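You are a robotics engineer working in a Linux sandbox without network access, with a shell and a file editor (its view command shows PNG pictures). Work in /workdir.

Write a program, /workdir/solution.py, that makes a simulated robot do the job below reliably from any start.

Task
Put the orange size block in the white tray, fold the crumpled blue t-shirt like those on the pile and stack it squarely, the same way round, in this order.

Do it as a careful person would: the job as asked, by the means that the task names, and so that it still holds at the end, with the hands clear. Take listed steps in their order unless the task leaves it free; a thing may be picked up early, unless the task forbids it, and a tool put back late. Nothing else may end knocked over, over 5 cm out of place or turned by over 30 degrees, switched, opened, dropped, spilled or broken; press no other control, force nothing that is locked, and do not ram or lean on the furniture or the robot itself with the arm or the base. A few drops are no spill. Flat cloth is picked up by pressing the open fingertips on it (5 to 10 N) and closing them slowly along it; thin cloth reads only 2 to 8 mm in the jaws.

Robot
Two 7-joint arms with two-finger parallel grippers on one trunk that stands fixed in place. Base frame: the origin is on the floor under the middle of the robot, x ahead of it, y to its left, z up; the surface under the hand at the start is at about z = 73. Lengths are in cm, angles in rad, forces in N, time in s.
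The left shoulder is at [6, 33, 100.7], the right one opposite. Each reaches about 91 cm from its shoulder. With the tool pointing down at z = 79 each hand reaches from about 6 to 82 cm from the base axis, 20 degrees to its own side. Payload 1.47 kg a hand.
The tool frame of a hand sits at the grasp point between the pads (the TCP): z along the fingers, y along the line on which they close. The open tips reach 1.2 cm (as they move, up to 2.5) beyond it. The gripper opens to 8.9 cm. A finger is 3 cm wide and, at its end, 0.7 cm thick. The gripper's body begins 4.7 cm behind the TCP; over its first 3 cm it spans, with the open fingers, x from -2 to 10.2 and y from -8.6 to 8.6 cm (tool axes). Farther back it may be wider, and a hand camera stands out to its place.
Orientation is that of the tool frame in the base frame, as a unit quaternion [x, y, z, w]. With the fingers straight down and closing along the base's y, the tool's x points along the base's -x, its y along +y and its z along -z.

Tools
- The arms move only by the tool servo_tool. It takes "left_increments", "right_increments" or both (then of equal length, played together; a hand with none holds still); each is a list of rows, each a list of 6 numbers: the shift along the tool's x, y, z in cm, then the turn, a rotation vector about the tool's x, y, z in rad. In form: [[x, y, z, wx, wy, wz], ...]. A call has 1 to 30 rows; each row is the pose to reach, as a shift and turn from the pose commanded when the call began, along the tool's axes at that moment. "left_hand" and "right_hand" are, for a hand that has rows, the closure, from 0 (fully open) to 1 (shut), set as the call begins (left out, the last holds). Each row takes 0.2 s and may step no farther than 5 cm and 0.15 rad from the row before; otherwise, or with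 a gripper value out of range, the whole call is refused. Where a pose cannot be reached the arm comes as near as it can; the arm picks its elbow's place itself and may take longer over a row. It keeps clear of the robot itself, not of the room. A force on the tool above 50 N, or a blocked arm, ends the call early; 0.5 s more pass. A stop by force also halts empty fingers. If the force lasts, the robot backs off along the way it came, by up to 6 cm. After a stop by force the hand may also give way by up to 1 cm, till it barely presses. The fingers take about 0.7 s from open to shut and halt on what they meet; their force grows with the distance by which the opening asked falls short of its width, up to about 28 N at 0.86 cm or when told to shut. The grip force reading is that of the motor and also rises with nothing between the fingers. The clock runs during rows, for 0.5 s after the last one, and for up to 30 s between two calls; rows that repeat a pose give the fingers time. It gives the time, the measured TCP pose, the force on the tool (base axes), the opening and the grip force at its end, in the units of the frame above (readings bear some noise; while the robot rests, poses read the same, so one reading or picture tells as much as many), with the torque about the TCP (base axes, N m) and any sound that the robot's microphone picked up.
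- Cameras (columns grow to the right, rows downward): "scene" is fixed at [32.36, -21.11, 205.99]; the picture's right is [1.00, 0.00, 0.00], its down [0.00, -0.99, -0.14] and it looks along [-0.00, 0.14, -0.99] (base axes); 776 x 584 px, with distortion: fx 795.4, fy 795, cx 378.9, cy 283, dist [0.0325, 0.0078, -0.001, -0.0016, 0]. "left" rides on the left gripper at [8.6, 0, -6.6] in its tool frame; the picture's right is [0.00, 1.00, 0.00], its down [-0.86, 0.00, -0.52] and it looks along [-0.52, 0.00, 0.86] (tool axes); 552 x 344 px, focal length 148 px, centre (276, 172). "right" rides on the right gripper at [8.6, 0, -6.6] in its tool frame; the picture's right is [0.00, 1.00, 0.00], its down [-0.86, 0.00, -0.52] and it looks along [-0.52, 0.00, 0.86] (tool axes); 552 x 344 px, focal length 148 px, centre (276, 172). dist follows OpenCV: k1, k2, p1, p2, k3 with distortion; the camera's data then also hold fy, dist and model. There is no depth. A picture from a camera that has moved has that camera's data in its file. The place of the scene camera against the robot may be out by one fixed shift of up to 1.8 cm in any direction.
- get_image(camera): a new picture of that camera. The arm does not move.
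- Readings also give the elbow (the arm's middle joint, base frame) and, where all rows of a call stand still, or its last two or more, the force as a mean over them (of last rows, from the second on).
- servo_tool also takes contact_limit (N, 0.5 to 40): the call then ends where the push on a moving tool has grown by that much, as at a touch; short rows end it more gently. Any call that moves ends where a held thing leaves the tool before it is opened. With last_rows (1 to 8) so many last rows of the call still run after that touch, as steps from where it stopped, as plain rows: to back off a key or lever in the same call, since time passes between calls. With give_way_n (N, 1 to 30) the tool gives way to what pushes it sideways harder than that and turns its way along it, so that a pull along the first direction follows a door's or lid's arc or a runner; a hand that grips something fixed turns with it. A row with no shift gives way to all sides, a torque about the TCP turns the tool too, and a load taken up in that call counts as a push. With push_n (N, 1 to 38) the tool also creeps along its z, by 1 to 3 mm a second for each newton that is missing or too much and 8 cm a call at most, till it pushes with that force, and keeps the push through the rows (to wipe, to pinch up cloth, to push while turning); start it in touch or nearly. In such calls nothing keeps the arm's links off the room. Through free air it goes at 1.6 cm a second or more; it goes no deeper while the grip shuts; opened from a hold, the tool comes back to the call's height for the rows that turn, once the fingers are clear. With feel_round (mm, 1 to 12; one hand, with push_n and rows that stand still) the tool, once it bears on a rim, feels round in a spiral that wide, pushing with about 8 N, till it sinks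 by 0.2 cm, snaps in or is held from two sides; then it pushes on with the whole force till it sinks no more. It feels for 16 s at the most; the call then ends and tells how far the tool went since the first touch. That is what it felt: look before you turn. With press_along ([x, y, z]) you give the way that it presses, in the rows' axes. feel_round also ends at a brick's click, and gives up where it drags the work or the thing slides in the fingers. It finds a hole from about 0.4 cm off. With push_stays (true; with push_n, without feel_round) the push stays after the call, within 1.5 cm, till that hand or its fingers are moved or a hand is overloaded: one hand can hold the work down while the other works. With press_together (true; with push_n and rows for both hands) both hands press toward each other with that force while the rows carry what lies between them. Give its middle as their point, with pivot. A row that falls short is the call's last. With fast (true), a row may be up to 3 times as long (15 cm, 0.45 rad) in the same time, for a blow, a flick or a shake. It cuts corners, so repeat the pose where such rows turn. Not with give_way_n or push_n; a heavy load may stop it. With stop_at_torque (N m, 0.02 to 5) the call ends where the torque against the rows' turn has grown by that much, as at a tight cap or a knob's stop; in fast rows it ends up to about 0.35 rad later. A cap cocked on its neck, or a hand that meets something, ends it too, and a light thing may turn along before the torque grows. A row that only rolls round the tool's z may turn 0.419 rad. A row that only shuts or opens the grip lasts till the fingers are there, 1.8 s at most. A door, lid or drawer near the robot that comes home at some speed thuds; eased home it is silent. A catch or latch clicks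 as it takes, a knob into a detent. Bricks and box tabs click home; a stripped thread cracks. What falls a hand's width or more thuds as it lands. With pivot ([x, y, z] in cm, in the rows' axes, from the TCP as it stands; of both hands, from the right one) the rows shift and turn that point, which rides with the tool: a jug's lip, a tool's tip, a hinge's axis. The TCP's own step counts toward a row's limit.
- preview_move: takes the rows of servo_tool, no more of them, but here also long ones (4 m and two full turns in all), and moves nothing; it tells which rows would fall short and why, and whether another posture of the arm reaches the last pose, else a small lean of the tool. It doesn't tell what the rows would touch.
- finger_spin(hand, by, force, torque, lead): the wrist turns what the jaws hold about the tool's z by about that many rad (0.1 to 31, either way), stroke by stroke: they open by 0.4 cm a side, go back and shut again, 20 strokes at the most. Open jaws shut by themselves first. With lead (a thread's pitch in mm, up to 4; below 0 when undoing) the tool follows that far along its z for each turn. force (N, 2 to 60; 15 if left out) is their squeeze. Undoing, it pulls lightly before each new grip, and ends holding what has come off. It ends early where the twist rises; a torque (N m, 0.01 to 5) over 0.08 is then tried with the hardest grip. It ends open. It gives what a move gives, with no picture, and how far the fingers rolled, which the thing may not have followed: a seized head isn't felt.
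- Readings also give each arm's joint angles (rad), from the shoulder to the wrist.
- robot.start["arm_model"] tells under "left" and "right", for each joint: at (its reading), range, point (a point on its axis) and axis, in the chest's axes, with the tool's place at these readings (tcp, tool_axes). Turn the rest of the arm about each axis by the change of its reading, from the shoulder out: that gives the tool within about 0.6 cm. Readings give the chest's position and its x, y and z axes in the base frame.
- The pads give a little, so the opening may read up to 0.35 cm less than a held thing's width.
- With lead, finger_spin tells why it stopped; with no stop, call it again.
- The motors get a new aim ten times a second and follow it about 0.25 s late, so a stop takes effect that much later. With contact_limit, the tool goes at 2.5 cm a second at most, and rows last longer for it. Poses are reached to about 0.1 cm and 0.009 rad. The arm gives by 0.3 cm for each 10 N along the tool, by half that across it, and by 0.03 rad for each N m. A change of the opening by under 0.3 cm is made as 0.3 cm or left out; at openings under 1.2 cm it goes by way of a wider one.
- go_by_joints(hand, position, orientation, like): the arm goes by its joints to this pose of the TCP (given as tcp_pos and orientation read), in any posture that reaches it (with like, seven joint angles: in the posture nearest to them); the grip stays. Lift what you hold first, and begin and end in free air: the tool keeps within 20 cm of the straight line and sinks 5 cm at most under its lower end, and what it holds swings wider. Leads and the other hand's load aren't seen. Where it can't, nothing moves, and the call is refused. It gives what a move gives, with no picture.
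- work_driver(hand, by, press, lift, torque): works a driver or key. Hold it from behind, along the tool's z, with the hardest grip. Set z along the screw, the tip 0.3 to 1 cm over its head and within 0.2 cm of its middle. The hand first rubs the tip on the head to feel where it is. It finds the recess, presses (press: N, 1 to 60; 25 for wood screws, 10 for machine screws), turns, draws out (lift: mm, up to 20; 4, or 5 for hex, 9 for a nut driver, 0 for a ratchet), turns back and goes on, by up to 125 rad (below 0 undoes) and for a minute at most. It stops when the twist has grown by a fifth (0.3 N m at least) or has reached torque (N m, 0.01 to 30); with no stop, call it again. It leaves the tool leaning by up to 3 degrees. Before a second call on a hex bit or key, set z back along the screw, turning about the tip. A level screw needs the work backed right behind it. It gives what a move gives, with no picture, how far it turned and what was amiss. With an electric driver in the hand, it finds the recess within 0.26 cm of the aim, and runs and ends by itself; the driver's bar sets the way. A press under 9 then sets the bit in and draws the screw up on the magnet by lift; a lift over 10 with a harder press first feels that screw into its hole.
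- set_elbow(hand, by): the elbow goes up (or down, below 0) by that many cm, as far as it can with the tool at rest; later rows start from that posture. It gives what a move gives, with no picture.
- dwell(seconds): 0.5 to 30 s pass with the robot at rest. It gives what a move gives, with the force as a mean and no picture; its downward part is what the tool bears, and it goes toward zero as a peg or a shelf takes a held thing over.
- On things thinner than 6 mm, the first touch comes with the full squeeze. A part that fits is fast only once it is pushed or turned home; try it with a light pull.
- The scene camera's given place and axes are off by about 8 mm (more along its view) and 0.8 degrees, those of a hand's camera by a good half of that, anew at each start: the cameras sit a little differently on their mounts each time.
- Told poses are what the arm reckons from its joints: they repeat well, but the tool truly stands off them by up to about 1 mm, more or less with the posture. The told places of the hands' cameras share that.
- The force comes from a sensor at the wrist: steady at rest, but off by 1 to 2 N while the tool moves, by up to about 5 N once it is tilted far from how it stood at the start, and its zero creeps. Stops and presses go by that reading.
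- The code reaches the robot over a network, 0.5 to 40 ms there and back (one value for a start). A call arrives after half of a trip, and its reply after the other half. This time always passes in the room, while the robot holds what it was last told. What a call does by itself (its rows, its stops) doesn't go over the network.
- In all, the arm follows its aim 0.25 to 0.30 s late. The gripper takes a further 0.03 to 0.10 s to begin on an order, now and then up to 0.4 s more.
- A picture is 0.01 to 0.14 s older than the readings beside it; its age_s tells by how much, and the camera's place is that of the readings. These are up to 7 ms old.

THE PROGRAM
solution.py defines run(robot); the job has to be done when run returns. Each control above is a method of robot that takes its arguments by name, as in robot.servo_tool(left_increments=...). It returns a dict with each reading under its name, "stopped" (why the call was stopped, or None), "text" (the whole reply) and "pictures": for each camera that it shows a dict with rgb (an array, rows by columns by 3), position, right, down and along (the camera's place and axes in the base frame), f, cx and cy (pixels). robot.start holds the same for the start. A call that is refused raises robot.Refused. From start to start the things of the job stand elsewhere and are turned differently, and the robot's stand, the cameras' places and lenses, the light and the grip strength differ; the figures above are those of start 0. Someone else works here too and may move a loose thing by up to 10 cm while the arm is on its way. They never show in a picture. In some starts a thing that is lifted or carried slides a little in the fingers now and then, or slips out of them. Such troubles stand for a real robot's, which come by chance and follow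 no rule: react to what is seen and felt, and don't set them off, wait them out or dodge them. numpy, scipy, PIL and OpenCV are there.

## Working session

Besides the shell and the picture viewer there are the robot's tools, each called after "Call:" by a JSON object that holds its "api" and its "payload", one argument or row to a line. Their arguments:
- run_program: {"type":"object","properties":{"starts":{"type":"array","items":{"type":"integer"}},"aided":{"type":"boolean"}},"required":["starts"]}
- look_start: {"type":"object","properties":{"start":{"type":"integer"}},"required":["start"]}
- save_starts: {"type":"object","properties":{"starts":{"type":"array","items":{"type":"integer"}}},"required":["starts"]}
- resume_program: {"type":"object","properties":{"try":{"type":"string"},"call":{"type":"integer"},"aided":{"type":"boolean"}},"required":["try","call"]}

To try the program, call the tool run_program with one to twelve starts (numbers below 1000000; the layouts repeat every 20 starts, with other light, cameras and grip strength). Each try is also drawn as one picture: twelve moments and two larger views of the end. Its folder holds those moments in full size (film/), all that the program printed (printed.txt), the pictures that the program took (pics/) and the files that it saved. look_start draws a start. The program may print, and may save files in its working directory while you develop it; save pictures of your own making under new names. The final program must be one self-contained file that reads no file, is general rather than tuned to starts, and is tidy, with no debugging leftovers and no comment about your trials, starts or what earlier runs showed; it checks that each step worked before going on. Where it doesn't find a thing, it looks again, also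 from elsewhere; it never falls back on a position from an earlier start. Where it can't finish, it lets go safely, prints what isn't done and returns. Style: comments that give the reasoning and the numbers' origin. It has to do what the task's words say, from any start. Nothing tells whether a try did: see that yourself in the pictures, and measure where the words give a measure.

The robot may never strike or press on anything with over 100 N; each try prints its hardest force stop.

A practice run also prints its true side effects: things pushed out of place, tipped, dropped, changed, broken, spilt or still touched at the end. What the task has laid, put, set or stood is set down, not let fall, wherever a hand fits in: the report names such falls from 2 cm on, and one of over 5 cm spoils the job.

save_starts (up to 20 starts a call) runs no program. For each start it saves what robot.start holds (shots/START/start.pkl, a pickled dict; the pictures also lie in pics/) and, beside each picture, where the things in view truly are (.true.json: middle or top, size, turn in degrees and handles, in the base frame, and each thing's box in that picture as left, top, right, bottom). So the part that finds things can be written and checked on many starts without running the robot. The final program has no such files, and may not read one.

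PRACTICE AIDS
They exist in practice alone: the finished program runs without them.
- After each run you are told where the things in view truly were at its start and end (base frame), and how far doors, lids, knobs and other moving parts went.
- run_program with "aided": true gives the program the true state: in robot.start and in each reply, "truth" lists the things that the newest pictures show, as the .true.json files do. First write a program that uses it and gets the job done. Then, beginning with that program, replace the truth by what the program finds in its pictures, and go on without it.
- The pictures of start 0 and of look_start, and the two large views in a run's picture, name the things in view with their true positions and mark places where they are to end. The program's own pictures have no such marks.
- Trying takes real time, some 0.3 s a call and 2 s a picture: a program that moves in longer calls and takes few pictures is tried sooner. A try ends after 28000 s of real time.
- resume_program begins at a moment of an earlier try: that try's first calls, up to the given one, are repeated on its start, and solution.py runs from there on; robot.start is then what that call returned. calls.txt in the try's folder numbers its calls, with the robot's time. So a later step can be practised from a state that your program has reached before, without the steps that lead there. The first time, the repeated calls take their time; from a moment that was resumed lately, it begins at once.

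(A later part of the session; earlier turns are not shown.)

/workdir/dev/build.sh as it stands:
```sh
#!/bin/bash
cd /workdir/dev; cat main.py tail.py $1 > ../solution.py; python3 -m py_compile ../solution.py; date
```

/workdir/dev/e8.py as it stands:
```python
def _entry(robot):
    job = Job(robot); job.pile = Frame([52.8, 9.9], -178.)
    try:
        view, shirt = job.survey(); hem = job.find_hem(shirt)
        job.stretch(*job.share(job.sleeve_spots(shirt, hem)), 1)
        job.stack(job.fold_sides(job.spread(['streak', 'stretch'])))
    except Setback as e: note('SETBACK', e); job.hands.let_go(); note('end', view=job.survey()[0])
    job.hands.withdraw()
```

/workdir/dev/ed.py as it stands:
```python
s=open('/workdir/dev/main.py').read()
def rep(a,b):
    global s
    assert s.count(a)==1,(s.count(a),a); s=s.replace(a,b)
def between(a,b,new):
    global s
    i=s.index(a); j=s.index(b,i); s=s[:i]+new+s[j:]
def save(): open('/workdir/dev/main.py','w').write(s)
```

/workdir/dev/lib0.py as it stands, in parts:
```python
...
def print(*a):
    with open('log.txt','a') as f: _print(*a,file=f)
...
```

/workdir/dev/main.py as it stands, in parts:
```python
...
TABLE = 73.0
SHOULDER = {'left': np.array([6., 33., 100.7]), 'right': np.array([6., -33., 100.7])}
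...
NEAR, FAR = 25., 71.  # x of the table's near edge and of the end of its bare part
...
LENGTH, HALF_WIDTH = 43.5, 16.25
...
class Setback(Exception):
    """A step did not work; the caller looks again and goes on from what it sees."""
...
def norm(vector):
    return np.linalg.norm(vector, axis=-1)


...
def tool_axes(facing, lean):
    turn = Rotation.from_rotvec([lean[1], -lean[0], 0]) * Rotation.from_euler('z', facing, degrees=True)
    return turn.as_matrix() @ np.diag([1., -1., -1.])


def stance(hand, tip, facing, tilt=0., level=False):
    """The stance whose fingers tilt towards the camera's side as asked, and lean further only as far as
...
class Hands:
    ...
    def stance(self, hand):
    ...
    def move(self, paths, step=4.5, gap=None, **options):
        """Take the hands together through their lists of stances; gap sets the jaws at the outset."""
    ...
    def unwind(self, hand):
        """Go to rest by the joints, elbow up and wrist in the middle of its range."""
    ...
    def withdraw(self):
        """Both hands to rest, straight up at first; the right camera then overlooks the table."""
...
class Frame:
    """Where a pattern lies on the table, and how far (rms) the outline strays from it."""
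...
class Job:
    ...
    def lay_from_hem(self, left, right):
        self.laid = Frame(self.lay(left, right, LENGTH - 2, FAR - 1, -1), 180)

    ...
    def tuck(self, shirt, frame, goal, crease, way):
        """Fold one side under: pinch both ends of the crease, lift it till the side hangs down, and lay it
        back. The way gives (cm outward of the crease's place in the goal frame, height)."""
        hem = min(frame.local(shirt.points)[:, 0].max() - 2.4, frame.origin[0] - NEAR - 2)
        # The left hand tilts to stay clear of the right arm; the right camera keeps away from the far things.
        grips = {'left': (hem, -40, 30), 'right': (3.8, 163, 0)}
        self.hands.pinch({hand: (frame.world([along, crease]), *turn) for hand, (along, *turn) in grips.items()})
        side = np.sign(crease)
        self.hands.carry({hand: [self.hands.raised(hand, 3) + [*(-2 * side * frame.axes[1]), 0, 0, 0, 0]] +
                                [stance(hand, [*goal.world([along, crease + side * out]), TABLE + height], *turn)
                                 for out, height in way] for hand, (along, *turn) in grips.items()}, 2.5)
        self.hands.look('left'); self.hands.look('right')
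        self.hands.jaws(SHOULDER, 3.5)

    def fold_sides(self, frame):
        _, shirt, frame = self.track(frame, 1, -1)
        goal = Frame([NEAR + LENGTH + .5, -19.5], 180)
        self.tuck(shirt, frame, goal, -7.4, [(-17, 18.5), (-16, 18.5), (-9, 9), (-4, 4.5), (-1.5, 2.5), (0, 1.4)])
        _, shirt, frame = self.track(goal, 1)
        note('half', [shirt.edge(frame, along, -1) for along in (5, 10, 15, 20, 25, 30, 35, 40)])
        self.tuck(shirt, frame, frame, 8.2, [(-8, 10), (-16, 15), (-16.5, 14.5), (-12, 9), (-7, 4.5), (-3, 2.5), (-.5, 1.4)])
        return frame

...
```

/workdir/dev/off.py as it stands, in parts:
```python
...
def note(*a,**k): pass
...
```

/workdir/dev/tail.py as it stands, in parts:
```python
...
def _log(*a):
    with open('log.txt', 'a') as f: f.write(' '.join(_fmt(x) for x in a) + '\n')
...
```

```bash
cd /workdir; cat runs/026_start9/log.txt | cut -c1-260; ls runs/026_start9; cat dev/zoom.py dev/grid.py dev/last.py
```

```text
  2 235.5 servo n=14 L [36.46, -12.21, 76.07] F=[0.2, 0.0, 0.9] g=3.44 j=[-1.4, -0.8, 2.3, 1.9, 0.8, 0.9, -1.1] R [36.67, -48.42, 76.16] F=[0.1, -0.1, 0.5] g=3.48 j=[0.2, 0.1, -0.6, 2.7, 0.1, 0.4, -2.1] 
  3 236.7 servo n=3 push_n L [36.62, -12.2, 75.85] F=[0.1, 0.3, 5.7] g=3.48 j=[-1.4, -0.8, 2.3, 1.9, 0.8, 0.8, -1.1] R [36.84, -48.44, 75.86] F=[0.0, 0.0, 4.8] g=3.52 j=[0.2, 0.1, -0.6, 2.7, 0.2, 0.4, -2.2] 
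  4 237.8 servo n=3 push_n L [36.66, -12.22, 75.82] F=[0.4, 1.1, 6.4] g=3.52 j=[-1.4, -0.8, 2.3, 1.9, 0.8, 0.8, -1.1] R [36.83, -48.44, 75.84] F=[0.5, 0.3, 5.8] g=3.52 j=[0.2, 0.1, -0.6, 2.7, 0.2, 0.4, -2.2] 
  5 243.6 servo n=2 push_n L [36.68, -12.24, 75.92] F=[1.2, -0.2, 7.0] g=0.6 j=[-1.4, -0.8, 2.3, 1.9, 0.8, 0.9, -1.1] R [36.89, -48.44, 75.89] F=[1.6, 0.3, 6.2] g=0.43 j=[0.2, 0.1, -0.6, 2.7, 0.2, 0.4, -2.2] 
  6 246.8 servo n=12 L [43.75, -8.71, 116.82] F=[-0.2, -0.7, 0.7] g=0.43 j=[-1.6, -0.5, 2.0, 1.1, 0.5, 1.7, -1.0] R [44.17, -44.99, 116.71] F=[0.3, 0.3, -0.6] g=0.4 j=[0.2, -0.2, -0.4, 1.7, -0.1, 1.7, -1.8] 
  7 251.3 servo n=19 L [66.66, -11.53, 76.94] F=[-0.2, -0.2, 0.6] g=0.43 j=[-2.1, -1.2, 2.4, 1.0, 0.9, 1.0, -1.3] R [67.07, -48.16, 76.71] F=[-0.2, -0.1, 0.5] g=0.4 j=[0.1, 0.8, -0.4, 1.5, 0.4, 0.9, -2.0] 
  8 252.4 servo n=1 L [66.67, -11.49, 76.92] F=[0.0, -0.1, 0.6] g=3.96 j=[-2.1, -1.2, 2.4, 1.0, 0.9, 1.0, -1.3] R [67.05, -48.14, 76.71] F=[-0.1, -0.1, -0.4] g=4.0 j=[0.1, 0.8, -0.4, 1.5, 0.4, 0.9, -2.0] 
  9 255.8 servo n=14 L [37.97, 28.02, 103.33] F=[0.3, -0.2, 0.3] g=3.96 j=[-0.9, -0.8, 0.8, 2.3, 0.5, 1.5, -0.5] R [51.94, -31.08, 113.03] F=[0.3, 0.2, -0.6] g=4.0 j=[0.6, -0.0, -0.6, 1.6, -0.0, 1.6, 0.0] 
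    truth {'own_corners': [[36.5, -13.3, 73.3], [35.6, -45.0, 73.7], [63.9, -49.3, 75.0], [65.7, -14.2, 73.7]], 'neck': [58.7, -30.0, 73.6], 'lies_open': 0.74, 'top_z': 76.0}
## v00 t=256 call=10 real=163 spread lay_from_hem hem 0.22 ends 48.5 area 1122
  11 259.4 servo n=13 L [38.47, -14.76, 76.0] F=[0.6, -0.1, 1.0] g=3.44 j=[-1.4, -0.9, 2.2, 1.7, 0.9, 1.0, -1.2] R [37.54, -43.81, 76.12] F=[0.4, 0.7, -0.1] g=3.52 j=[1.5, -0.1, -1.8, 2.7, -0.3, 0.4, -1.6] 
  12 260.5 servo n=3 push_n L [38.53, -14.83, 75.7] F=[-0.5, 1.5, 7.4] g=3.44 j=[-1.4, -1.0, 2.2, 1.7, 0.9, 1.0, -1.2] R [37.63, -43.77, 75.64] F=[-2.4, 0.4, 11.9] g=3.6 j=[1.6, -0.2, -2.0, 2.7, -0.4, 0.4, -1.6] 
  13 266.2 servo n=2 push_n L [38.58, -14.91, 75.75] F=[0.1, -0.1, 6.8] g=0.6 j=[-1.4, -1.0, 2.2, 1.7, 0.9, 1.0, -1.2] R [37.71, -43.78, 75.69] F=[0.0, 1.5, 7.7] g=0.36 j=[1.5, -0.2, -1.9, 2.7, -0.4, 0.4, -1.6] 
  14 270.0 servo n=15 L [43.69, -12.27, 121.73] F=[0.5, -0.9, -0.2] g=0.32 j=[-1.6, -0.6, 1.9, 1.0, 0.7, 1.7, -1.0] R [44.04, -41.27, 121.8] F=[0.3, 0.3, -0.5] g=0.36 j=[0.7, -0.3, -0.8, 1.5, -0.2, 1.8, -1.6] 
  15 275.7 servo n=26 L [27.15, -15.62, 76.65] F=[0.2, 0.1, 0.4] g=0.29 j=[-1.1, -0.8, 2.1, 1.9, 0.9, 0.9, -1.0] R [27.16, -44.43, 76.64] F=[0.6, -0.1, -0.1] g=0.36 j=[0.3, -0.4, -1.0, 3.0, -0.8, 0.5, -1.5] 
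  16 276.9 servo n=1 L [27.11, -15.62, 76.63] F=[0.3, -0.2, 0.3] g=3.96 j=[-1.1, -0.8, 2.1, 1.9, 0.9, 0.9, -1.0] R [27.17, -44.44, 76.64] F=[0.3, 0.0, -0.2] g=3.96 j=[0.3, -0.4, -1.0, 3.0, -0.8, 0.5, -1.5] 
  17 280.2 servo n=14 L [38.22, 27.94, 103.7] F=[0.4, -0.3, 0.7] g=3.96 j=[-0.8, -0.7, 0.7, 2.3, 0.4, 1.5, -0.4] R [51.89, -31.09, 113.13] F=[0.5, -0.1, 0.1] g=3.96 j=[0.3, -0.0, -0.3, 1.6, -0.0, 1.6, 0.0] 
##  t=280 call=18 real=326 flat? 0.22 0.36 -0.41 0.13 [69.2, -30.5] 178.59 179.58 19.66 -24.61
    truth {'own_corners': [[25.7, -14.2, 73.2], [26.1, -45.6, 73.2], [54.4, -47.3, 73.1], [57.3, -7.1, 74.1]], 'neck': [67.2, -30.3, 73.2], 'lies_open': 0.95, 'top_z': 75.8}
## v01 t=280 call=18 real=326 spread flat hem 0.36 ends 50.9 area 1440
    truth {'own_corners': [[25.7, -14.2, 73.2], [26.1, -45.6, 73.2], [54.4, -47.3, 73.1], [57.3, -7.1, 74.1]], 'neck': [67.2, -30.3, 73.2], 'lies_open': 0.95, 'top_z': 75.8}
## v02 t=280 call=19 real=327 track [69.2, -30.5] 179.38 0.19
  20 286.7 servo n=23 L [26.43, -21.84, 76.16] F=[0.6, -0.3, 1.3] g=3.48 j=[0.8, 0.6, 0.4, 2.0, -1.4, 0.5, 1.7] R [65.4, -23.1, 76.1] F=[0.5, 0.0, 0.0] g=3.44 j=[0.2, 0.7, -0.0, 1.7, 0.0, 0.8, -2.7] 
  21 287.9 servo n=3 push_n L [26.57, -22.03, 76.1] F=[-0.2, 0.7, 5.7] g=3.48 j=[0.8, 0.6, 0.4, 2.0, -1.4, 0.5, 1.7] R [65.55, -23.05, 75.67] F=[-1.7, -0.2, 7.5] g=3.48 j=[0.2, 0.7, -0.0, 1.6, 0.0, 0.8, -2.7] 
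  22 293.6 servo n=2 push_n L [26.7, -22.15, 76.1] F=[-0.3, -0.1, 8.0] g=0.4 j=[0.8, 0.6, 0.4, 2.0, -1.5, 0.5, 1.7] R [65.59, -23.15, 75.7] F=[-0.7, -0.5, 6.9] g=0.55 j=[0.2, 0.7, -0.0, 1.6, 0.0, 0.8, -2.7] 
  23 295.4 servo n=21 L [26.47, -25.81, 85.17] F=[0.8, -0.1, 0.2] g=0.4 j=[0.8, 0.5, 0.6, 1.9, -1.1, 0.6, 1.4] R [65.19, -27.44, 86.89] F=[-0.2, 0.1, -0.2] g=0.36 j=[0.1, 0.5, 0.0, 1.6, -0.0, 1.0, -2.7] 
##  t=295 call=23 real=437 SETBACK the left arm fell short
  24 296.8 servo n=4 L [27.5, -26.59, 83.51] F=[1.1, -0.3, 0.5] g=0.4 j=[0.7, 0.8, 0.7, 1.4, -0.6, 1.1, 0.8] R [65.27, -27.38, 83.52] F=[0.0, 0.0, 0.0] g=0.36 j=[0.1, 0.6, 0.0, 1.7, -0.0, 0.9, -2.7] 
  25 297.7 servo n=1 L [27.47, -26.58, 83.5] F=[0.8, -0.2, 0.7] g=4.0 j=[0.7, 0.8, 0.7, 1.4, -0.6, 1.1, 0.8] R [65.27, -27.39, 83.52] F=[0.1, 0.3, -0.2] g=3.96 j=[0.1, 0.6, 0.0, 1.7, -0.0, 0.9, -2.7] 
  26 302.7 servo n=22 L [37.98, 28.06, 103.38] F=[0.1, -0.2, 0.6] g=4.0 j=[-0.2, -0.6, 0.3, 2.3, 0.1, 1.3, -0.2] R [52.03, -30.92, 113.05] F=[0.6, 0.0, -0.1] g=3.96 j=[0.2, -0.0, -0.2, 1.6, -0.0, 1.6, 0.0] 
  27 304.0 go_by n=0 L [38.03, 27.96, 103.55] F=[1.3, -0.5, 0.1] g=4.0 j=[-0.7, -0.7, 0.6, 2.3, 0.4, 1.4, -0.4] 
  28 305.0 go_by n=0 R [52.04, -31.06, 113.04] F=[0.5, -0.1, 0.0] g=3.96 j=[0.2, -0.0, -0.2, 1.6, -0.0, 1.6, 0.0] 
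    truth {'own_corners': [[25.7, -19.6, 73.2], [25.5, -44.4, 73.6], [54.9, -47.3, 73.1], [58.1, -19.2, 74.1]], 'neck': [67.7, -27.7, 73.2], 'lies_open': 0.66, 'top_z': 77.2}
## v03 t=305 call=29 real=485 end
END t=305 real=485
calls.txt
film
film.png
log.txt
pics
printed.txt
raw_v00.png
raw_v01.png
raw_v02.png
raw_v03.png
solution.py
v00.png
v01.png
v02.png
v03.png
import sys,glob,cv2,numpy as np,re
# zoom.py cols scale run/start:tags ... : enlarged crops of the raw top views with 5 cm ticks
cols,sc=int(sys.argv[1]),float(sys.argv[2]); r=[]
for a in sys.argv[3:]:
    d,tags=a.split(':'); d=glob.glob(f'/workdir/runs/{d.replace("/","_start")}')[0]
    L={m[0]:m[1] for m in re.findall(r'## (v\d+) t=\S+ call=\S+ real=\S+ (.*)',open(d+'/log.txt').read())}
    for t in tags.split(','):
        for k in (range(int(t.split('-')[0]),int(t.split('-')[1])+1) if '-' in t else [int(t)]):
            im=cv2.imread(f'{d}/raw_v{k:02d}.png')
            if im is None: continue
            w=L.get(f'v{k:02d}','').split()
            x0,y1,n=(20,28,160) if w and w[0] in('pile','result') else (22,-1,216)
            c0=int((x0-10)*4); r0=440-int((y1+75)*4); im=im[r0:r0+n,c0:c0+n]; S=int(400*sc); im=cv2.resize(im,(S,S),interpolation=cv2.INTER_CUBIC)
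            im=np.clip((im/255.)**.75*255,0,255).astype(np.uint8); q=S/n*4
            for x in range(25,80,5):
                for y in range(-60,30,5): cv2.circle(im,(int((x-x0)*q),int((y1-y)*q)),1+(x%10==0 and y%10==0),(0,0,255),-1)
            cv2.putText(im,f'{a.split(":")[0]}:{k} '+' '.join(w[1:2] if w and w[0]=='spread' else w[:1]),(2,11),0,.42,(0,0,0),1); r.append(im)
while len(r)%cols: r.append(r[0]*0)
cv2.imwrite('/workdir/dev/a.png',np.vstack([np.hstack(r[i:i+cols]) for i in range(0,len(r),cols)]))
import sys,glob,cv2,numpy as np,re
# grid.py cols scale dir:tag ...
cols,sc=int(sys.argv[1]),float(sys.argv[2]); r=[]
for a in sys.argv[3:]:
    d,tags=a.split(':'); d=glob.glob(f'/workdir/runs/{d.replace("/","_start")}')[0]
    L={m[0]:m[1] for m in re.findall(r'## (v\d+) t=\S+ call=\S+ real=\S+ (.*)',open(d+'/log.txt').read())}
    for t in tags.split(','):
        for k in (range(int(t.split('-')[0]),int(t.split('-')[1])+1) if '-' in t else [int(t)]):
            f=f'{d}/v{k:02d}.png'; im=cv2.imread(f)
            if im is None: continue
            w=L.get(f'v{k:02d}','').split()
            im=im[20:520,70:520] if w and w[0] in('pile','result') else im[290:790,70:520]
            im=cv2.resize(im,(int(450*sc),int(500*sc)),interpolation=cv2.INTER_AREA)
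            cv2.putText(im,f'{a.split(":")[0]}:{k} '+' '.join(w[1:2] if w and w[0]=='spread' else w[:1]),(2,11),0,.42,(0,0,0),1); r.append(im)
while len(r)%cols: r.append(r[0]*0)
cv2.imwrite('/workdir/dev/a.png',np.vstack([np.hstack(r[i:i+cols]) for i in range(0,len(r),cols)]))
import sys,glob,json,cv2,numpy as np
# last.py run/start [pic names...]: top view of the last right picture, or the named raw pictures enlarged
exec(open('/workdir/dev/main.py').read())
d=glob.glob(f'/workdir/runs/{sys.argv[1].replace("/","_start")}')[0]; r=[]
for a in sys.argv[2:]:
    top=a.startswith('t'); f=f'{d}/pics/{a.lstrip("t")}.png'; im=cv2.imread(f)
    if top:
        p=json.load(open(f[:-4]+'.json')); p=p.get('camera',p) if isinstance(p.get('camera'),dict) else p
        p['rgb']=im[...,::-1].copy(); v=TopView(p,TABLE+.4); im=v.rgb[::-1,:,::-1][440-(75+3)*4:,48:][:137,:220]
    im=cv2.resize(np.ascontiguousarray(im),(800,498),interpolation=cv2.INTER_CUBIC); r.append(np.clip((im/255.)**.75*255,0,255).astype(np.uint8))
while len(r)%2: r.append(r[0]*0)
cv2.imwrite('/workdir/dev/a.png',np.vstack([np.hstack(r[i:i+2]) for i in range(0,len(r),2)]))
```

```bash
cd /workdir; cat runs/025_start9/log.txt | cut -c1-250; cat dev/e9.py; tail -20 runs/026_start9/calls.txt | cut -c1-400; python3 dev/zoom.py 3 1.2 026/9:0,1,3
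```

```text
    truth {'own_corners': [[69.5, -14.7, 73.7], [70.5, -45.2, 73.4], [40.2, -47.0, 73.1], [39.8, -14.3, 73.9]], 'neck': [27.6, -30.5, 73.2], 'lies_open': 0.94, 'top_z': 76.7}
## v00 t=0 call=1 real=1 track [26.5, -30.5] 0.52 0.23
  2 238.4 servo n=23 L [30.32, -20.03, 76.22] F=[0.4, -0.1, 1.2] g=3.48 j=[0.8, 0.6, 0.3, 2.0, -1.4, 0.4, 1.7] R [68.97, -20.38, 76.4] F=[0.0, 0.2, -0.8] g=3.48 j=[0.1, 0.8, 0.2, 1.4, -0.2, 0.9, -2.6] 
  3 239.5 servo n=3 push_n L [30.57, -20.29, 76.0] F=[-0.5, 1.5, 6.9] g=3.48 j=[0.8, 0.6, 0.3, 2.0, -1.4, 0.3, 1.7] R [69.05, -20.37, 75.72] F=[-0.2, -0.3, 3.5] g=3.48 j=[0.1, 0.8, 0.2, 1.4, -0.2, 0.9, -2.6] 
  4 240.7 servo n=3 push_n L [30.57, -20.29, 76.0] F=[-0.5, 1.4, 6.8] g=3.48 j=[0.8, 0.6, 0.3, 2.0, -1.4, 0.3, 1.7] R [69.19, -20.33, 75.7] F=[-1.7, -0.8, 6.7] g=3.52 j=[0.1, 0.9, 0.2, 1.4, -0.2, 0.9, -2.6] 
  5 246.4 servo n=2 push_n L [30.66, -20.41, 76.01] F=[0.0, 0.0, 7.8] g=0.43 j=[0.8, 0.6, 0.3, 2.0, -1.4, 0.3, 1.7] R [69.23, -20.34, 75.74] F=[-0.8, -0.8, 7.0] g=0.29 j=[0.1, 0.9, 0.2, 1.4, -0.2, 0.9, -2.6] 
  6 249.7 servo n=10 L [30.35, -25.47, 93.19] F=[0.9, -0.1, 0.4] g=0.29 j=[0.7, 0.4, 0.6, 1.9, -0.8, 0.6, 1.1] R [68.84, -25.94, 92.96] F=[-0.2, 0.0, -0.5] g=0.29 j=[-0.0, 0.6, 0.2, 1.3, -0.1, 1.2, -2.7] 
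  10 252.9 servo n=13 L [30.08, -10.18, 77.17] F=[1.1, -0.7, 0.6] g=0.29 j=[0.7, 0.4, 0.3, 2.3, -1.7, 0.2, 1.9] R [68.78, -10.64, 76.89] F=[-0.3, -0.2, -0.1] g=0.29 j=[0.2, 0.9, 0.2, 1.2, -0.2, 1.0, -2.4] 
  13 254.9 servo n=1 L [30.06, -10.16, 77.16] F=[0.6, -0.2, 0.5] g=3.48 j=[0.7, 0.4, 0.3, 2.3, -1.7, 0.2, 1.9] R [68.77, -10.69, 76.89] F=[0.4, 0.2, 0.0] g=3.48 j=[0.2, 0.9, 0.2, 1.2, -0.2, 1.0, -2.4] 
  14 260.0 servo n=23 L [37.97, 27.96, 103.63] F=[0.8, -0.3, 0.6] g=3.48 j=[0.5, -0.6, -0.2, 2.3, -0.1, 1.3, 0.1] R [51.87, -31.07, 112.86] F=[0.1, 0.1, 0.1] g=3.48 j=[0.2, -0.0, -0.1, 1.6, -0.0, 1.6, -0.0] 
    truth {'own_corners': [[69.1, -12.9, 73.2], [71.2, -33.9, 73.6], [38.2, -44.3, 73.2], [37.3, -17.9, 74.0]], 'neck': [28.1, -19.9, 73.2], 'lies_open': 0.81, 'top_z': 75.4}
## v01 t=260 call=15 real=216 track [27.1, -20.0] 1.21 0.15
##  t=260 call=15 real=216 half [11.50, 11.16, 11.29, 11.44, 11.33, 11.23, 10.87, 10.53]
  16 265.4 servo n=23 L [30.9, -28.69, 76.37] F=[1.0, -0.6, 0.8] g=3.48 j=[1.2, 0.7, 0.0, 1.7, -0.9, 0.3, 1.3] R [69.39, -28.8, 76.13] F=[-0.1, 0.2, -0.3] g=3.48 j=[-0.0, 0.8, 0.1, 1.5, -0.1, 0.9, -2.7] 
  17 266.5 servo n=3 push_n L [31.21, -29.06, 76.03] F=[-0.3, 0.3, 5.9] g=3.48 j=[1.2, 0.8, 0.0, 1.7, -0.9, 0.3, 1.3] R [69.5, -28.8, 75.73] F=[-0.4, -0.2, 5.3] g=3.48 j=[-0.0, 0.8, 0.1, 1.5, -0.1, 0.9, -2.7] 
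  18 272.3 servo n=2 push_n L [31.47, -29.07, 76.04] F=[0.4, 1.4, 8.5] g=0.29 j=[1.2, 0.8, 0.0, 1.7, -0.9, 0.3, 1.3] R [69.61, -28.7, 75.73] F=[0.0, 0.9, 7.0] g=0.36 j=[-0.0, 0.8, 0.1, 1.5, -0.1, 0.9, -2.7] 
  19 275.1 servo n=11 L [30.56, -14.24, 92.23] F=[1.2, 0.4, 0.5] g=0.24 j=[1.0, 0.0, 0.2, 2.3, -0.6, 0.4, 0.9] R [68.99, -14.22, 91.81] F=[-0.5, -0.6, -0.5] g=0.32 j=[0.2, 0.7, 0.2, 1.2, -0.1, 1.3, -2.5] 
  23 278.5 servo n=12 L [31.05, -28.67, 77.24] F=[0.8, -0.1, 0.4] g=0.24 j=[1.1, 0.7, 0.1, 1.7, -0.9, 0.3, 1.3] R [69.31, -28.69, 76.98] F=[-0.1, 0.3, 0.0] g=0.32 j=[-0.0, 0.8, 0.1, 1.5, -0.1, 0.9, -2.7] 
  26 279.4 servo n=1 L [31.04, -28.66, 77.24] F=[0.4, -0.3, 0.4] g=3.44 j=[1.1, 0.7, 0.1, 1.7, -0.9, 0.3, 1.3] R [69.32, -28.7, 76.98] F=[0.3, 0.1, -0.1] g=3.52 j=[-0.0, 0.8, 0.1, 1.5, -0.1, 0.9, -2.7] 
  27 284.6 servo n=23 L [38.27, 27.99, 103.45] F=[0.4, -0.9, 0.7] g=3.44 j=[0.4, -0.5, -0.2, 2.3, -0.1, 1.3, 0.1] R [52.09, -31.22, 113.01] F=[0.4, 0.1, 0.0] g=3.52 j=[0.1, -0.0, -0.1, 1.6, 0.0, 1.6, -0.0] 
    truth {'own_corners': [[68.8, -13.3, 73.1], [70.7, -25.3, 73.9], [35.7, -25.0, 73.6], [37.5, -19.1, 73.7]], 'neck': [27.9, -21.1, 73.2], 'lies_open': 0.6, 'top_z': 76.1}
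## v02 t=285 call=28 real=387 track [26.8, -20.9] 0.19 0.13
##  t=285 call=28 real=387 strip [[11.90, 11.80, 11.70, 11.90, 11.50, 11.40, 11.30, 11.20], [10.10, 11.20, 10.30, 8.60, 8.70, 9.30, 9.70, 10.30]]
  29 288.5 servo n=16 L [49.7, -10.92, 77.1] F=[-0.1, -0.2, 0.1] g=3.96 j=[0.7, 0.7, 0.1, 1.7, 0.1, 0.7, 2.3] R [50.04, -27.11, 77.14] F=[0.0, 0.3, 0.3] g=4.04 j=[0.1, 0.3, -0.0, 2.3, 0.3, 0.5, 1.4] 
  30 289.7 servo n=3 push_n L [49.74, -11.07, 76.29] F=[0.5, -0.2, 0.7] g=3.96 j=[0.7, 0.7, 0.1, 1.7, 0.1, 0.7, 2.3] R [50.07, -26.99, 76.34] F=[-0.4, 0.1, 1.5] g=4.04 j=[0.1, 0.3, -0.0, 2.3, 0.3, 0.5, 1.4] 
  31 290.8 servo n=3 push_n L [49.81, -11.26, 75.9] F=[-0.4, 1.4, 6.4] g=3.96 j=[0.7, 0.7, 0.1, 1.7, 0.1, 0.7, 2.3] R [50.12, -26.95, 76.09] F=[-1.6, -0.8, 5.7] g=4.04 j=[0.1, 0.3, -0.0, 2.3, 0.3, 0.5, 1.4] 
  32 296.6 servo n=2 push_n L [49.85, -11.33, 76.0] F=[0.4, 0.2, 6.9] g=0.68 j=[0.7, 0.7, 0.1, 1.7, 0.1, 0.6, 2.3] R [50.23, -26.97, 76.1] F=[0.0, -1.3, 7.0] g=0.53 j=[0.1, 0.3, -0.0, 2.3, 0.3, 0.5, 1.4] 
  33 301.5 servo n=21 L [29.66, 17.22, 104.51] F=[0.7, 0.0, 0.5] g=0.65 j=[0.5, -0.7, -0.0, 2.5, 0.1, 1.4, 2.1] R [30.29, 1.0, 104.72] F=[-0.2, 0.0, -0.1] g=0.48 j=[0.4, -0.3, 0.5, 2.1, 0.3, 1.2, 2.3] 
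  36 305.7 servo n=18 L [51.61, 18.1, 81.83] F=[-0.1, -0.1, 0.4] g=0.6 j=[0.5, 0.2, -0.2, 2.2, 0.3, 0.7, 1.7] R [52.29, 1.8, 81.94] F=[-0.3, 0.1, 0.1] g=0.48 j=[0.3, 0.5, 0.3, 1.8, -0.1, 0.7, 2.2] 
  37 307.0 servo n=1 L [51.54, 18.12, 81.83] F=[0.4, 0.1, 0.5] g=3.52 j=[0.5, 0.2, -0.2, 2.2, 0.3, 0.7, 1.7] R [52.3, 1.71, 81.92] F=[-0.1, 0.0, 0.1] g=3.48 j=[0.3, 0.5, 0.3, 1.9, -0.1, 0.7, 2.2] 
  38 310.9 servo n=16 L [37.99, 27.91, 103.46] F=[0.4, 0.2, 0.8] g=3.52 j=[0.6, -0.6, -0.3, 2.3, -0.2, 1.4, 0.2] R [51.95, -31.13, 112.95] F=[0.2, 0.1, -0.1] g=3.48 j=[-0.1, -0.0, 0.2, 1.6, 0.0, 1.6, -0.0] 
  39 313.4 servo n=10 R [36.62, 9.56, 109.36] F=[0.0, -0.1, 0.4] g=3.48 j=[0.4, 0.2, 0.7, 1.5, -0.1, 1.5, 1.0] 
    truth {'own_corners': [[37.0, 18.5, 77.7], [38.8, -3.2, 73.1], [34.5, 3.2, 77.9], [36.8, 16.1, 78.1]], 'neck': [31.4, 7.7, 77.3], 'lies_open': 0.37, 'top_z': 80.5}
## v03 t=313 call=40 real=710 pile [30.8, 8.4] 1.56 1.79
  41 316.3 servo n=11 R [52.12, -31.08, 112.89] F=[0.2, -0.4, 0.0] g=3.48 j=[-0.1, -0.0, 0.2, 1.6, 0.0, 1.6, -0.0] 
END t=316 real=713
def tuck(job, shirt, frame, side, pull, top):
    h = job.hands
    hem = frame.local(shirt.points)[:, 0].max() - 2.4
    spots = {'left': (frame.world([4.7, side * 9.6]), -40, 30), 'right': (frame.world([hem, side * 9.6]), frame.angle + 163, 0)}
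    h.pinch(spots)
    way = [(-2, 3), (pull - top + 1.5, top), (pull - top + 2.5, top), (pull - 9, 9), (pull - 4, 4.5), (pull - 1.5, 2.5), (pull, 1.4)]
    paths = {hand: [stance(hand, [*(spot + side * out * frame.axes[1]), TABLE + z], *turn) for out, z in way] for hand, (spot, *turn) in spots.items()}
    h.carry({k: p[:3] for k, p in paths.items()}, 2.5); h.look('left'); h.look('right'); h.look('scene')
    h.carry({k: p[3:] for k, p in paths.items()}, 2); h.look('left'); h.look('right')
    h.jaws(SHOULDER, 3.5)
    return Frame(frame.world([0, side * pull]), frame.angle)
def _entry(robot):
    job = Job(robot); job.pile = Frame([52.8, 9.9], -178.); h = job.hands
    try:
        _, shirt, frame = job.track(Frame([26.6, -30.6], 1.2), 1, -1)
        _, shirt, frame = job.track(tuck(job, shirt, frame, 1, 10, 18), -1)
        note('half', [shirt.edge(frame, along, 1) for along in (5, 10, 15, 20, 25, 30, 35, 40)])
        _, shirt, frame = job.track(tuck(job, shirt, frame, -1, 0, 17))
        edges = np.array([[shirt.edge(frame, along, side) for along in (5, 10, 15, 20, 25, 30, 35, 40)] for side in (1, -1)])
        note('strip', edges.round(1).tolist())
        spots = [frame.world([23.2, side * (shirt.edge(frame, 23, side) - 2.4)]) for side in (1, -1)]
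        h.pinch({'left': (spots[0], frame.angle + 90, -8), 'right': (spots[1], frame.angle - 90, -8)}, 4, thickness=1.5)
        span = norm(spots[0] - spots[1])
        def both(middle, z, angle):
            return [stance(hand, [*(middle + unit(angle + turn) * span / 2), z], angle + turn, -8) for hand, turn in (('left', 90), ('right', -90))]
        start, angle, top = np.mean(spots, 0), wrap(job.pile.angle + 180), job.pile_top
        pile = Frame(job.pile.world([22.9, 0]), angle)
        job.follow([both(start, TABLE + 26, frame.angle), both(pile.world([0, 0]), top + 25, angle)], 3)
        h.look('left'); h.look('right')
        job.follow([both(pile.world([along, 0]), top + height, angle) for along, height in ((0, 21.5), (3, 19), (10, 13), (17, 6.5), (21, 3), (22, 2))], 2)
        h.jaws(SHOULDER, 3.5); h.withdraw(); job.pile_top += 2.1; job.locate_pile()
    except Setback as e: note('SETBACK', e); h.let_go(); note('end', view=job.survey()[0])
    h.withdraw()
108 255.8 s get_image
109 259.4 s servo_tool
110 260.5 s servo_tool
111 266.2 s servo_tool
112 270.0 s servo_tool
113 275.7 s servo_tool
114 276.9 s servo_tool
115 280.2 s servo_tool
116 280.2 s get_image
117 280.3 s get_image
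118 286.7 s servo_tool
119 287.9 s servo_tool
120 293.6 s servo_tool
121 295.4 s servo_tool
122 296.8 s servo_tool
123 297.7 s servo_tool
124 302.7 s servo_tool
125 304.0 s go_by_joints
126 305.0 s go_by_joints
127 305.0 s get_image
```

View /workdir/dev/a.png

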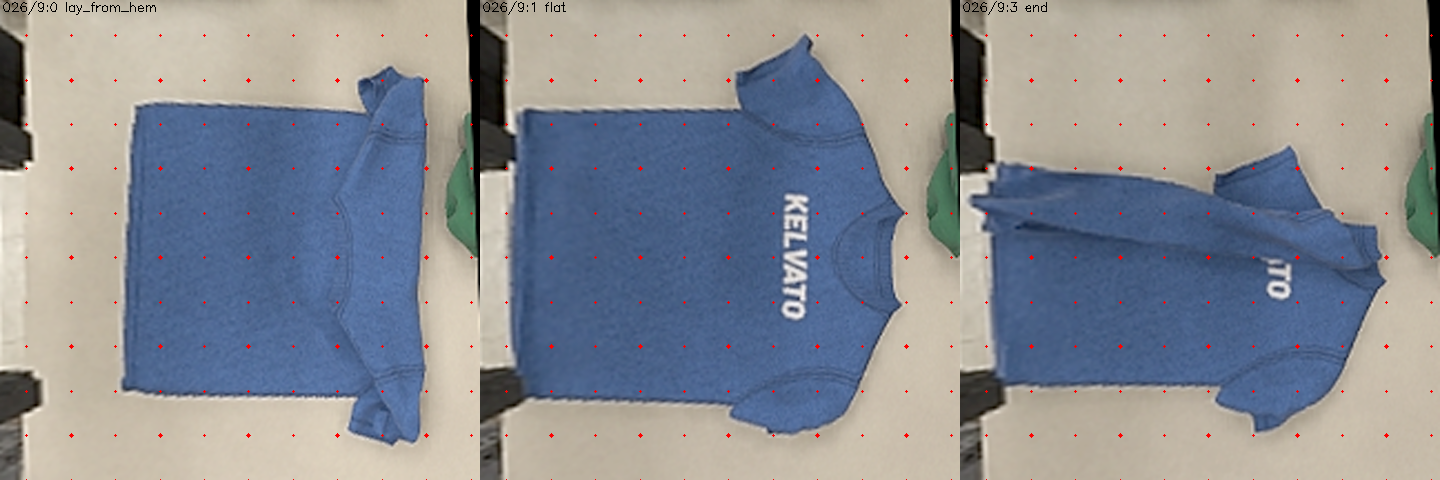

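View /workdir/runs/026_start9/film.png

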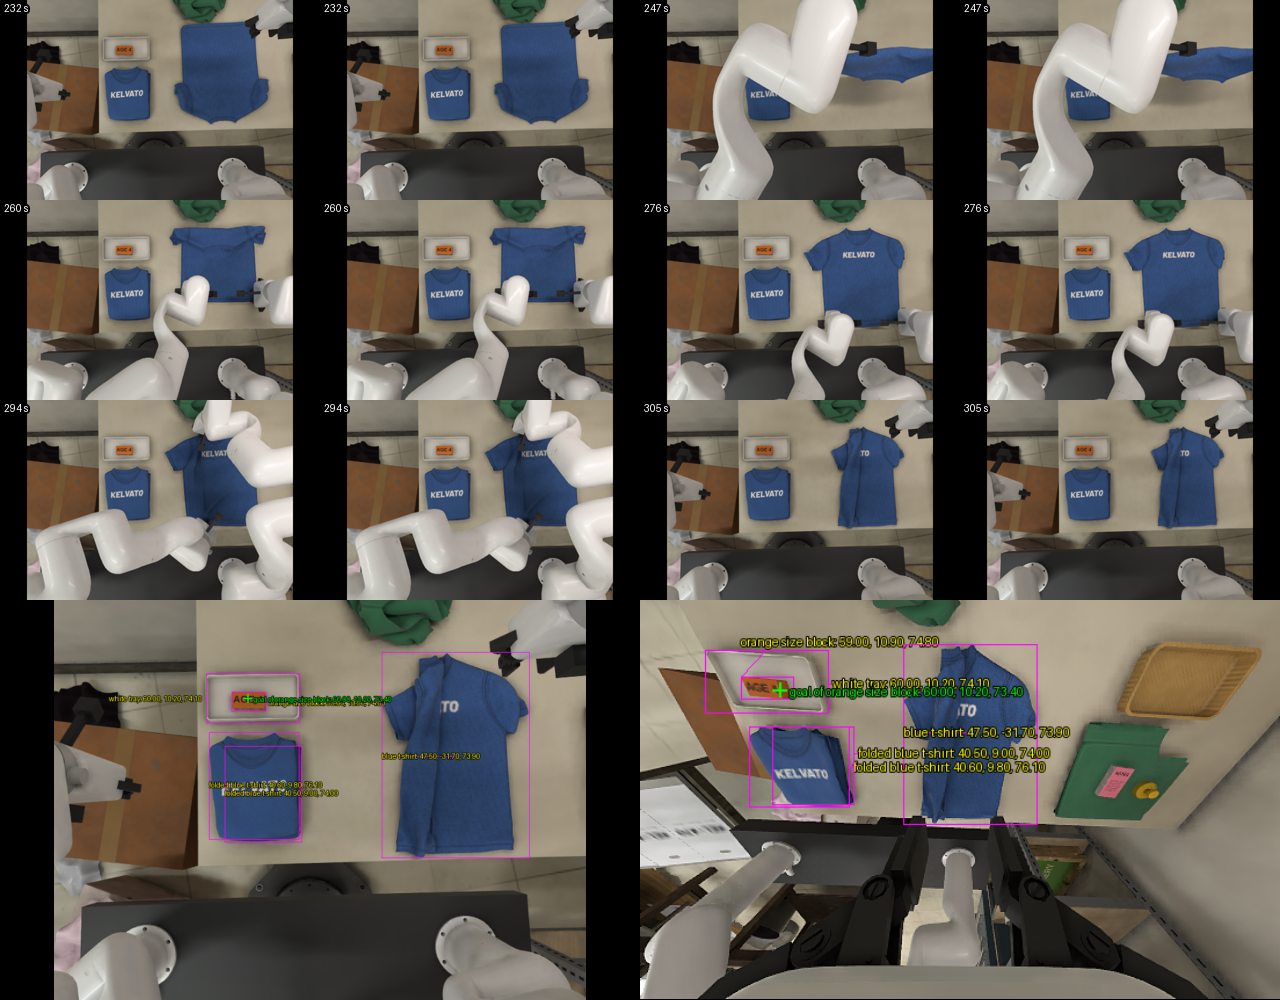

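```bash
cd /workdir; cat > dev/e10.py <<'E'
def prev(h, robot, paths, step=4.):
    class P:
        def servo_tool(s, **kw):
            kw = {k: v for k, v in kw.items() if 'incre' in k}
            r = robot.r.preview_move(**kw); _log('   PREVIEW', r['text'][:700].replace('\n', ' | ')); raise Setback('p')
    old = h.robot; h.robot = P()
    try: h.move(paths, step)
    except Setback: pass
    h.robot = old
def _entry(robot):
    job = Job(robot); h = job.hands
    h.unwind('right'); h.withdraw(); h.unwind('left')
    for facing, tilt in ((-40, 30), (-55, 30), (-40, 15), (-60, 40)):
        def at(x, y, z): return {'left': stance('left', [x, y, TABLE + z], facing, tilt), 'right': stance('right', [66, y, TABLE + z], 163)}
        try: h.move({k: [v] for k, v in at(31, -20, 12).items()}, gap=0)
        except Setback as e: note('SB', e)
        for x in (27.5, 29, 30.5):
            _log('facing', facing, tilt, 'x', x)
            for pts in ([(-23, 1), (-25, 4), (-29, 18.5), (-12, 1.4)], [(-27.7, 9), (-27.7, 1), (-20, 10), (-12, 15), (-27.5, 1.4)]):
                prev(h, robot, {k: [at(x, *p)[k] for p in pts] for k in SHOULDER})
E
dev/build.sh e10.py
```

```text
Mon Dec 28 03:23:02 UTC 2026
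```

Call:
{"api": "run_program", "payload": {
  "starts": [9],
  "aided": true
}}

```text
start 9: the program ran to its end; ended at 21 s after 31 calls; force stops 0; side effects: none; picture: runs/027_start9/film.png
truly, at the start (base frame, cm): orange size block middle [35.9, 9.2, 78.6], turned -85.0 degrees; team tee tray top [60.3, 10.2, 73.4], turned -90.0 degrees; blue t-shirt middle [47.7, -33.7, 76.2], its own corners (two of the hem, then the upper outer ends) [[56.2, -32.3, 73.2], [48.5, -34.2, 73.1], [42.9, -23.9, 73.1], [53.4, -41.1, 73.1]], the middle of its top edge [38.7, -31.0, 73.2], 20% lying open; folded blue t-shirt middle [40.6, 9.8, 76.1], turned -88.0 degrees; folded blue t-shirt middle [40.5, 9.0, 74.0], turned -90.0 degrees; white tray middle [60.3, 10.2, 74.1], turned -90.0 degrees
truly, at the end (base frame, cm): orange size block middle [35.9, 9.2, 78.6], turned -85.0 degrees; team tee tray top [60.3, 10.2, 73.4], turned -90.0 degrees; blue t-shirt middle [47.7, -33.7, 76.2], its own corners (two of the hem, then the upper outer ends) [[56.2, -32.3, 73.2], [48.5, -34.2, 73.1], [42.9, -23.9, 73.1], [53.4, -41.1, 73.1]], the middle of its top edge [38.7, -31.0, 73.2], 20% lying open; green shorts middle [81.9, -21.3, 76.5], its own corners (two of the hem, then the upper outer ends) [[77.1, -20.0, 73.1], [77.7, -31.9, 73.1], [88.7, -32.9, 73.5], [90.9, -18.1, 73.2]], the middle of its top edge [84.1, -28.8, 73.1], 17% lying open; folded blue t-shirt middle [40.6, 9.8, 76.1], turned -88.0 degrees; folded blue t-shirt middle [40.5, 9.0, 74.0], turned -90.0 degrees; white tray middle [60.3, 10.2, 74.1], turned -90.0 degrees
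```

```bash
cd /workdir; cat runs/027_start9/log.txt | cut -c1-560
```

```text
  1 3.8 go_by n=0 R [52.03, -31.0, 113.03] F=[0.2, 0.0, 0.3] g=8.88 j=[-0.0, -0.0, 0.1, 1.6, 0.0, 1.6, -0.0] 
  2 9.1 servo n=24 L [37.93, 27.97, 103.43] F=[-0.2, -0.4, 0.3] g=8.88 j=[0.0, -0.5, 0.1, 2.3, 0.1, 1.3, -0.0] 
  3 10.7 go_by n=0 L [37.98, 27.99, 103.48] F=[0.1, 0.0, 0.3] g=8.88 j=[-0.7, -0.7, 0.6, 2.3, 0.4, 1.4, -0.4] 
  4 16.3 servo n=21 L [30.03, -19.24, 87.74] F=[0.3, 0.0, -0.1] g=0.0 j=[0.4, 0.3, 0.7, 2.1, -1.1, 0.5, 1.3] R [65.96, -19.91, 87.44] F=[-0.4, 0.0, -0.4] g=0.0 j=[0.0, 0.6, 0.3, 1.5, -0.2, 1.1, -2.5] 
facing -40 30 x 27.50
   PREVIEW left hand would fall short: row 7, 8, 9 (row 7: the arm would meet the other arm; short by 3.8 cm and 0.0 rad; another posture of the arm reaches the last pose)
   PREVIEW left hand would fall short: row 3 (row 3: the arm would meet the other arm; short by 0.5 cm and 0.0 rad; another posture of the arm reaches the last pose)
facing -40 30 x 29
   PREVIEW left hand would fall short: row 8 (row 8: the arm would meet the other arm; short by 2.7 cm and 0.0 rad; another posture of the arm reaches the last pose)
   PREVIEW every row is in reach
facing -40 30 x 30.50
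   PREVIEW every row is in reach
   PREVIEW every row is in reach
  5 17.6 servo n=3 L [30.23, -18.92, 87.83] F=[-0.2, -0.4, 0.3] g=0.0 j=[0.3, 0.3, 0.8, 2.2, -1.0, 0.3, 1.0] R [65.94, -20.01, 87.46] F=[0.1, 0.4, -0.1] g=0.0 j=[0.0, 0.6, 0.3, 1.5, -0.2, 1.0, -2.5] 
facing -55 30 x 27.50
   PREVIEW left hand would fall short: row 8 (row 8: the arm would meet the other arm; short by 0.4 cm and 0.0 rad; another posture of the arm reaches the last pose)
   PREVIEW every row is in reach
facing -55 30 x 29
   PREVIEW every row is in reach
   PREVIEW every row is in reach
facing -55 30 x 30.50
   PREVIEW every row is in reach
   PREVIEW every row is in reach
  6 18.8 servo n=3 L [30.58, -19.56, 87.7] F=[0.8, -0.2, 0.1] g=0.0 j=[0.4, 0.5, 0.9, 1.9, -0.7, 0.8, 0.9] R [65.97, -20.01, 87.55] F=[0.3, 0.1, 0.0] g=0.0 j=[0.0, 0.6, 0.3, 1.5, -0.2, 1.1, -2.5] 
facing -40 15 x 27.50
   PREVIEW left hand would fall short: row 8 (row 8: the arm would meet the other arm; short by 0.7 cm and 0.0 rad; another posture of the arm reaches the last pose)
   PREVIEW left hand would fall short: row 3, 4 (row 3: the arm would meet the other arm; short by 0.4 cm and 0.0 rad; another posture of the arm reaches the last pose)
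facing -40 15 x 29
   PREVIEW every row is in reach
   PREVIEW every row is in reach
facing -40 15 x 30.50
   PREVIEW every row is in reach
   PREVIEW every row is in reach
  7 20.5 servo n=5 L [30.17, -18.63, 87.75] F=[0.0, -0.4, 0.1] g=0.0 j=[0.4, 0.3, 0.6, 2.2, -1.7, 0.1, 1.5] R [66.03, -19.94, 87.49] F=[0.2, -0.2, 0.2] g=0.0 j=[0.0, 0.6, 0.3, 1.5, -0.2, 1.1, -2.5] 
facing -60 40 x 27.50
   PREVIEW every row is in reach
   PREVIEW every row is in reach
facing -60 40 x 29
   PREVIEW every row is in reach
   PREVIEW every row is in reach
facing -60 40 x 30.50
   PREVIEW every row is in reach
   PREVIEW every row is in reach
END t=20 real=51
```

```bash
cd /workdir; cat > /tmp/w.py <<'E'
exec(open('/workdir/dev/main.py').read())
for f,t in ((-40,30),(-55,30),(-40,15),(-60,40),(-45,22),(-45,15),(-50,20),(-35,15)):
  for x in (27.5,29,30.5):
    o=[]
    for y,z in ((-29,18.5),(-27.7,1),(-27.5,18.5)):
        s=stance('left',[x,y,TABLE+z],f,t); A=tool_axes(s[3],s[4:]); W=s[:3]-27.2*A[:,2]
        o.append((round(np.degrees(norm(s[4:]))),W.round(0).tolist(),round(float(norm(W-SHOULDER['right'])),1)))
    print(f,t,x,o)
E
python3 /tmp/w.py
```

```text
-40 30 27.5 [(30, [17.0, -20.0, 116.0], 22.6), (30, [17.0, -19.0, 98.0], 18.1), (30, [17.0, -19.0, 116.0], 23.4)]
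-40 30 29 [(30, [19.0, -20.0, 116.0], 23.3), (30, [19.0, -19.0, 98.0], 19.0), (30, [19.0, -19.0, 116.0], 24.2)]
-40 30 30.5 [(30, [20.0, -20.0, 116.0], 24.2), (30, [20.0, -19.0, 98.0], 20.0), (30, [20.0, -19.0, 116.0], 25.0)]
-55 30 27.5 [(30, [20.0, -18.0, 116.0], 25.3), (30, [20.0, -17.0, 98.0], 21.6), (30, [20.0, -16.0, 116.0], 26.2)]
-55 30 29 [(30, [21.0, -18.0, 116.0], 26.2), (30, [21.0, -17.0, 98.0], 22.5), (30, [21.0, -16.0, 116.0], 27.0)]
-55 30 30.5 [(30, [23.0, -18.0, 116.0], 27.1), (30, [23.0, -17.0, 98.0], 23.6), (30, [23.0, -16.0, 116.0], 27.9)]
-40 15 27.5 [(15, [22.0, -24.0, 118.0], 25.2), (15, [22.0, -23.0, 101.0], 18.9), (15, [22.0, -23.0, 118.0], 25.7)]
-40 15 29 [(15, [24.0, -24.0, 118.0], 26.2), (15, [24.0, -23.0, 101.0], 20.2), (15, [24.0, -23.0, 118.0], 26.7)]
-40 15 30.5 [(15, [25.0, -24.0, 118.0], 27.2), (15, [25.0, -23.0, 101.0], 21.5), (15, [25.0, -23.0, 118.0], 27.7)]
-60 40 27.5 [(40, [19.0, -14.0, 113.0], 26.1), (40, [19.0, -13.0, 96.0], 24.6), (40, [19.0, -12.0, 113.0], 27.3)]
-60 40 29 [(40, [20.0, -14.0, 113.0], 26.9), (40, [20.0, -13.0, 96.0], 25.4), (40, [20.0, -12.0, 113.0], 28.0)]
-60 40 30.5 [(40, [22.0, -14.0, 113.0], 27.7), (40, [22.0, -13.0, 96.0], 26.3), (40, [22.0, -12.0, 113.0], 28.8)]
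-45 22 27.5 [(22, [20.0, -22.0, 117.0], 24.5), (22, [20.0, -20.0, 100.0], 19.0), (22, [20.0, -20.0, 117.0], 25.2)]
-45 22 29 [(22, [22.0, -22.0, 117.0], 25.4), (22, [22.0, -20.0, 100.0], 20.2), (22, [22.0, -20.0, 117.0], 26.1)]
-45 22 30.5 [(22, [23.0, -22.0, 117.0], 26.4), (22, [23.0, -20.0, 100.0], 21.4), (22, [23.0, -20.0, 117.0], 27.1)]
-45 15 27.5 [(15, [23.0, -24.0, 118.0], 25.6), (15, [23.0, -23.0, 101.0], 19.5), (15, [23.0, -23.0, 118.0], 26.2)]
-45 15 29 [(15, [24.0, -24.0, 118.0], 26.6), (15, [24.0, -23.0, 101.0], 20.7), (15, [24.0, -23.0, 118.0], 27.1)]
-45 15 30.5 [(15, [26.0, -24.0, 118.0], 27.6), (15, [26.0, -23.0, 101.0], 22.1), (15, [26.0, -23.0, 118.0], 28.2)]
-50 20 27.5 [(20, [22.0, -22.0, 117.0], 25.4), (20, [22.0, -21.0, 100.0], 19.9), (20, [22.0, -20.0, 117.0], 26.1)]
-50 20 29 [(20, [23.0, -22.0, 117.0], 26.4), (20, [23.0, -21.0, 100.0], 21.1), (20, [23.0, -20.0, 117.0], 27.0)]
-50 20 30.5 [(20, [25.0, -22.0, 117.0], 27.4), (20, [25.0, -21.0, 100.0], 22.3), (20, [25.0, -20.0, 117.0], 28.0)]
-35 15 27.5 [(15, [22.0, -25.0, 118.0], 24.8), (15, [22.0, -24.0, 101.0], 18.3), (15, [22.0, -23.0, 118.0], 25.3)]
-35 15 29 [(15, [23.0, -25.0, 118.0], 25.8), (15, [23.0, -24.0, 101.0], 19.6), (15, [23.0, -23.0, 118.0], 26.3)]
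-35 15 30.5 [(15, [25.0, -25.0, 118.0], 26.8), (15, [25.0, -24.0, 101.0], 20.9), (15, [25.0, -23.0, 118.0], 27.3)]
```

```bash
cd /workdir; python3 - <<'E'
exec(open('dev/ed.py').read())
rep("LENGTH - 2, FAR - 1, -1), 180)","LENGTH - 2, FAR - .3, -1), 180)")
rep("frame.origin[0] - NEAR - 2)","frame.origin[0] - 29.5)")
rep("(hem, -40, 30)","(hem, -38, 17)")
rep("goal = Frame([NEAR + LENGTH + .5, -19.5], 180)","goal = Frame([70.2, -19.5], 180)")
rep("[(-17, 18.5), (-16, 18.5),","[(-16.3, 18.5), (-15.5, 18.5),")
save()
E
dev/build.sh e8.py
```

```text
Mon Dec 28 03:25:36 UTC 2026
```

Call:
{"api": "resume_program", "payload": {
  "try": "020_start9",
  "call": 98,
  "aided": true
}}

```text
start 9: the program ran to its end; ended at 301 s after 29 calls; force stops 0; side effects: none; picture: runs/028_start9/film.png
truly, at the start (base frame, cm): orange size block middle [35.9, 9.2, 78.6], turned -85.0 degrees; team tee tray top [60.3, 10.2, 73.4], turned -90.0 degrees; blue t-shirt middle [47.7, -33.7, 76.2], its own corners (two of the hem, then the upper outer ends) [[56.2, -32.3, 73.2], [48.5, -34.2, 73.1], [42.9, -23.9, 73.1], [53.4, -41.1, 73.1]], the middle of its top edge [38.7, -31.0, 73.2], 20% lying open; folded blue t-shirt middle [40.6, 9.8, 76.1], turned -88.0 degrees; folded blue t-shirt middle [40.5, 9.0, 74.0], turned -90.0 degrees; white tray middle [60.3, 10.2, 74.1], turned -90.0 degrees
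truly, at the end (base frame, cm): orange size block middle [59.0, 10.9, 74.8], turned -92.0 degrees; team tee tray top [60.0, 10.2, 73.4], turned -90.0 degrees; blue t-shirt middle [48.3, -30.2, 74.2], its own corners (two of the hem, then the upper outer ends) [[26.7, -24.0, 73.5], [25.6, -37.3, 73.3], [58.3, -46.5, 74.1], [57.4, -22.7, 73.8]], the middle of its top edge [68.3, -29.9, 73.3], 48% lying open; folded blue t-shirt middle [40.6, 9.8, 76.1], turned -88.0 degrees; folded blue t-shirt middle [40.5, 9.0, 74.0], turned -90.0 degrees; white tray middle [60.0, 10.2, 74.1], turned -90.0 degrees
```

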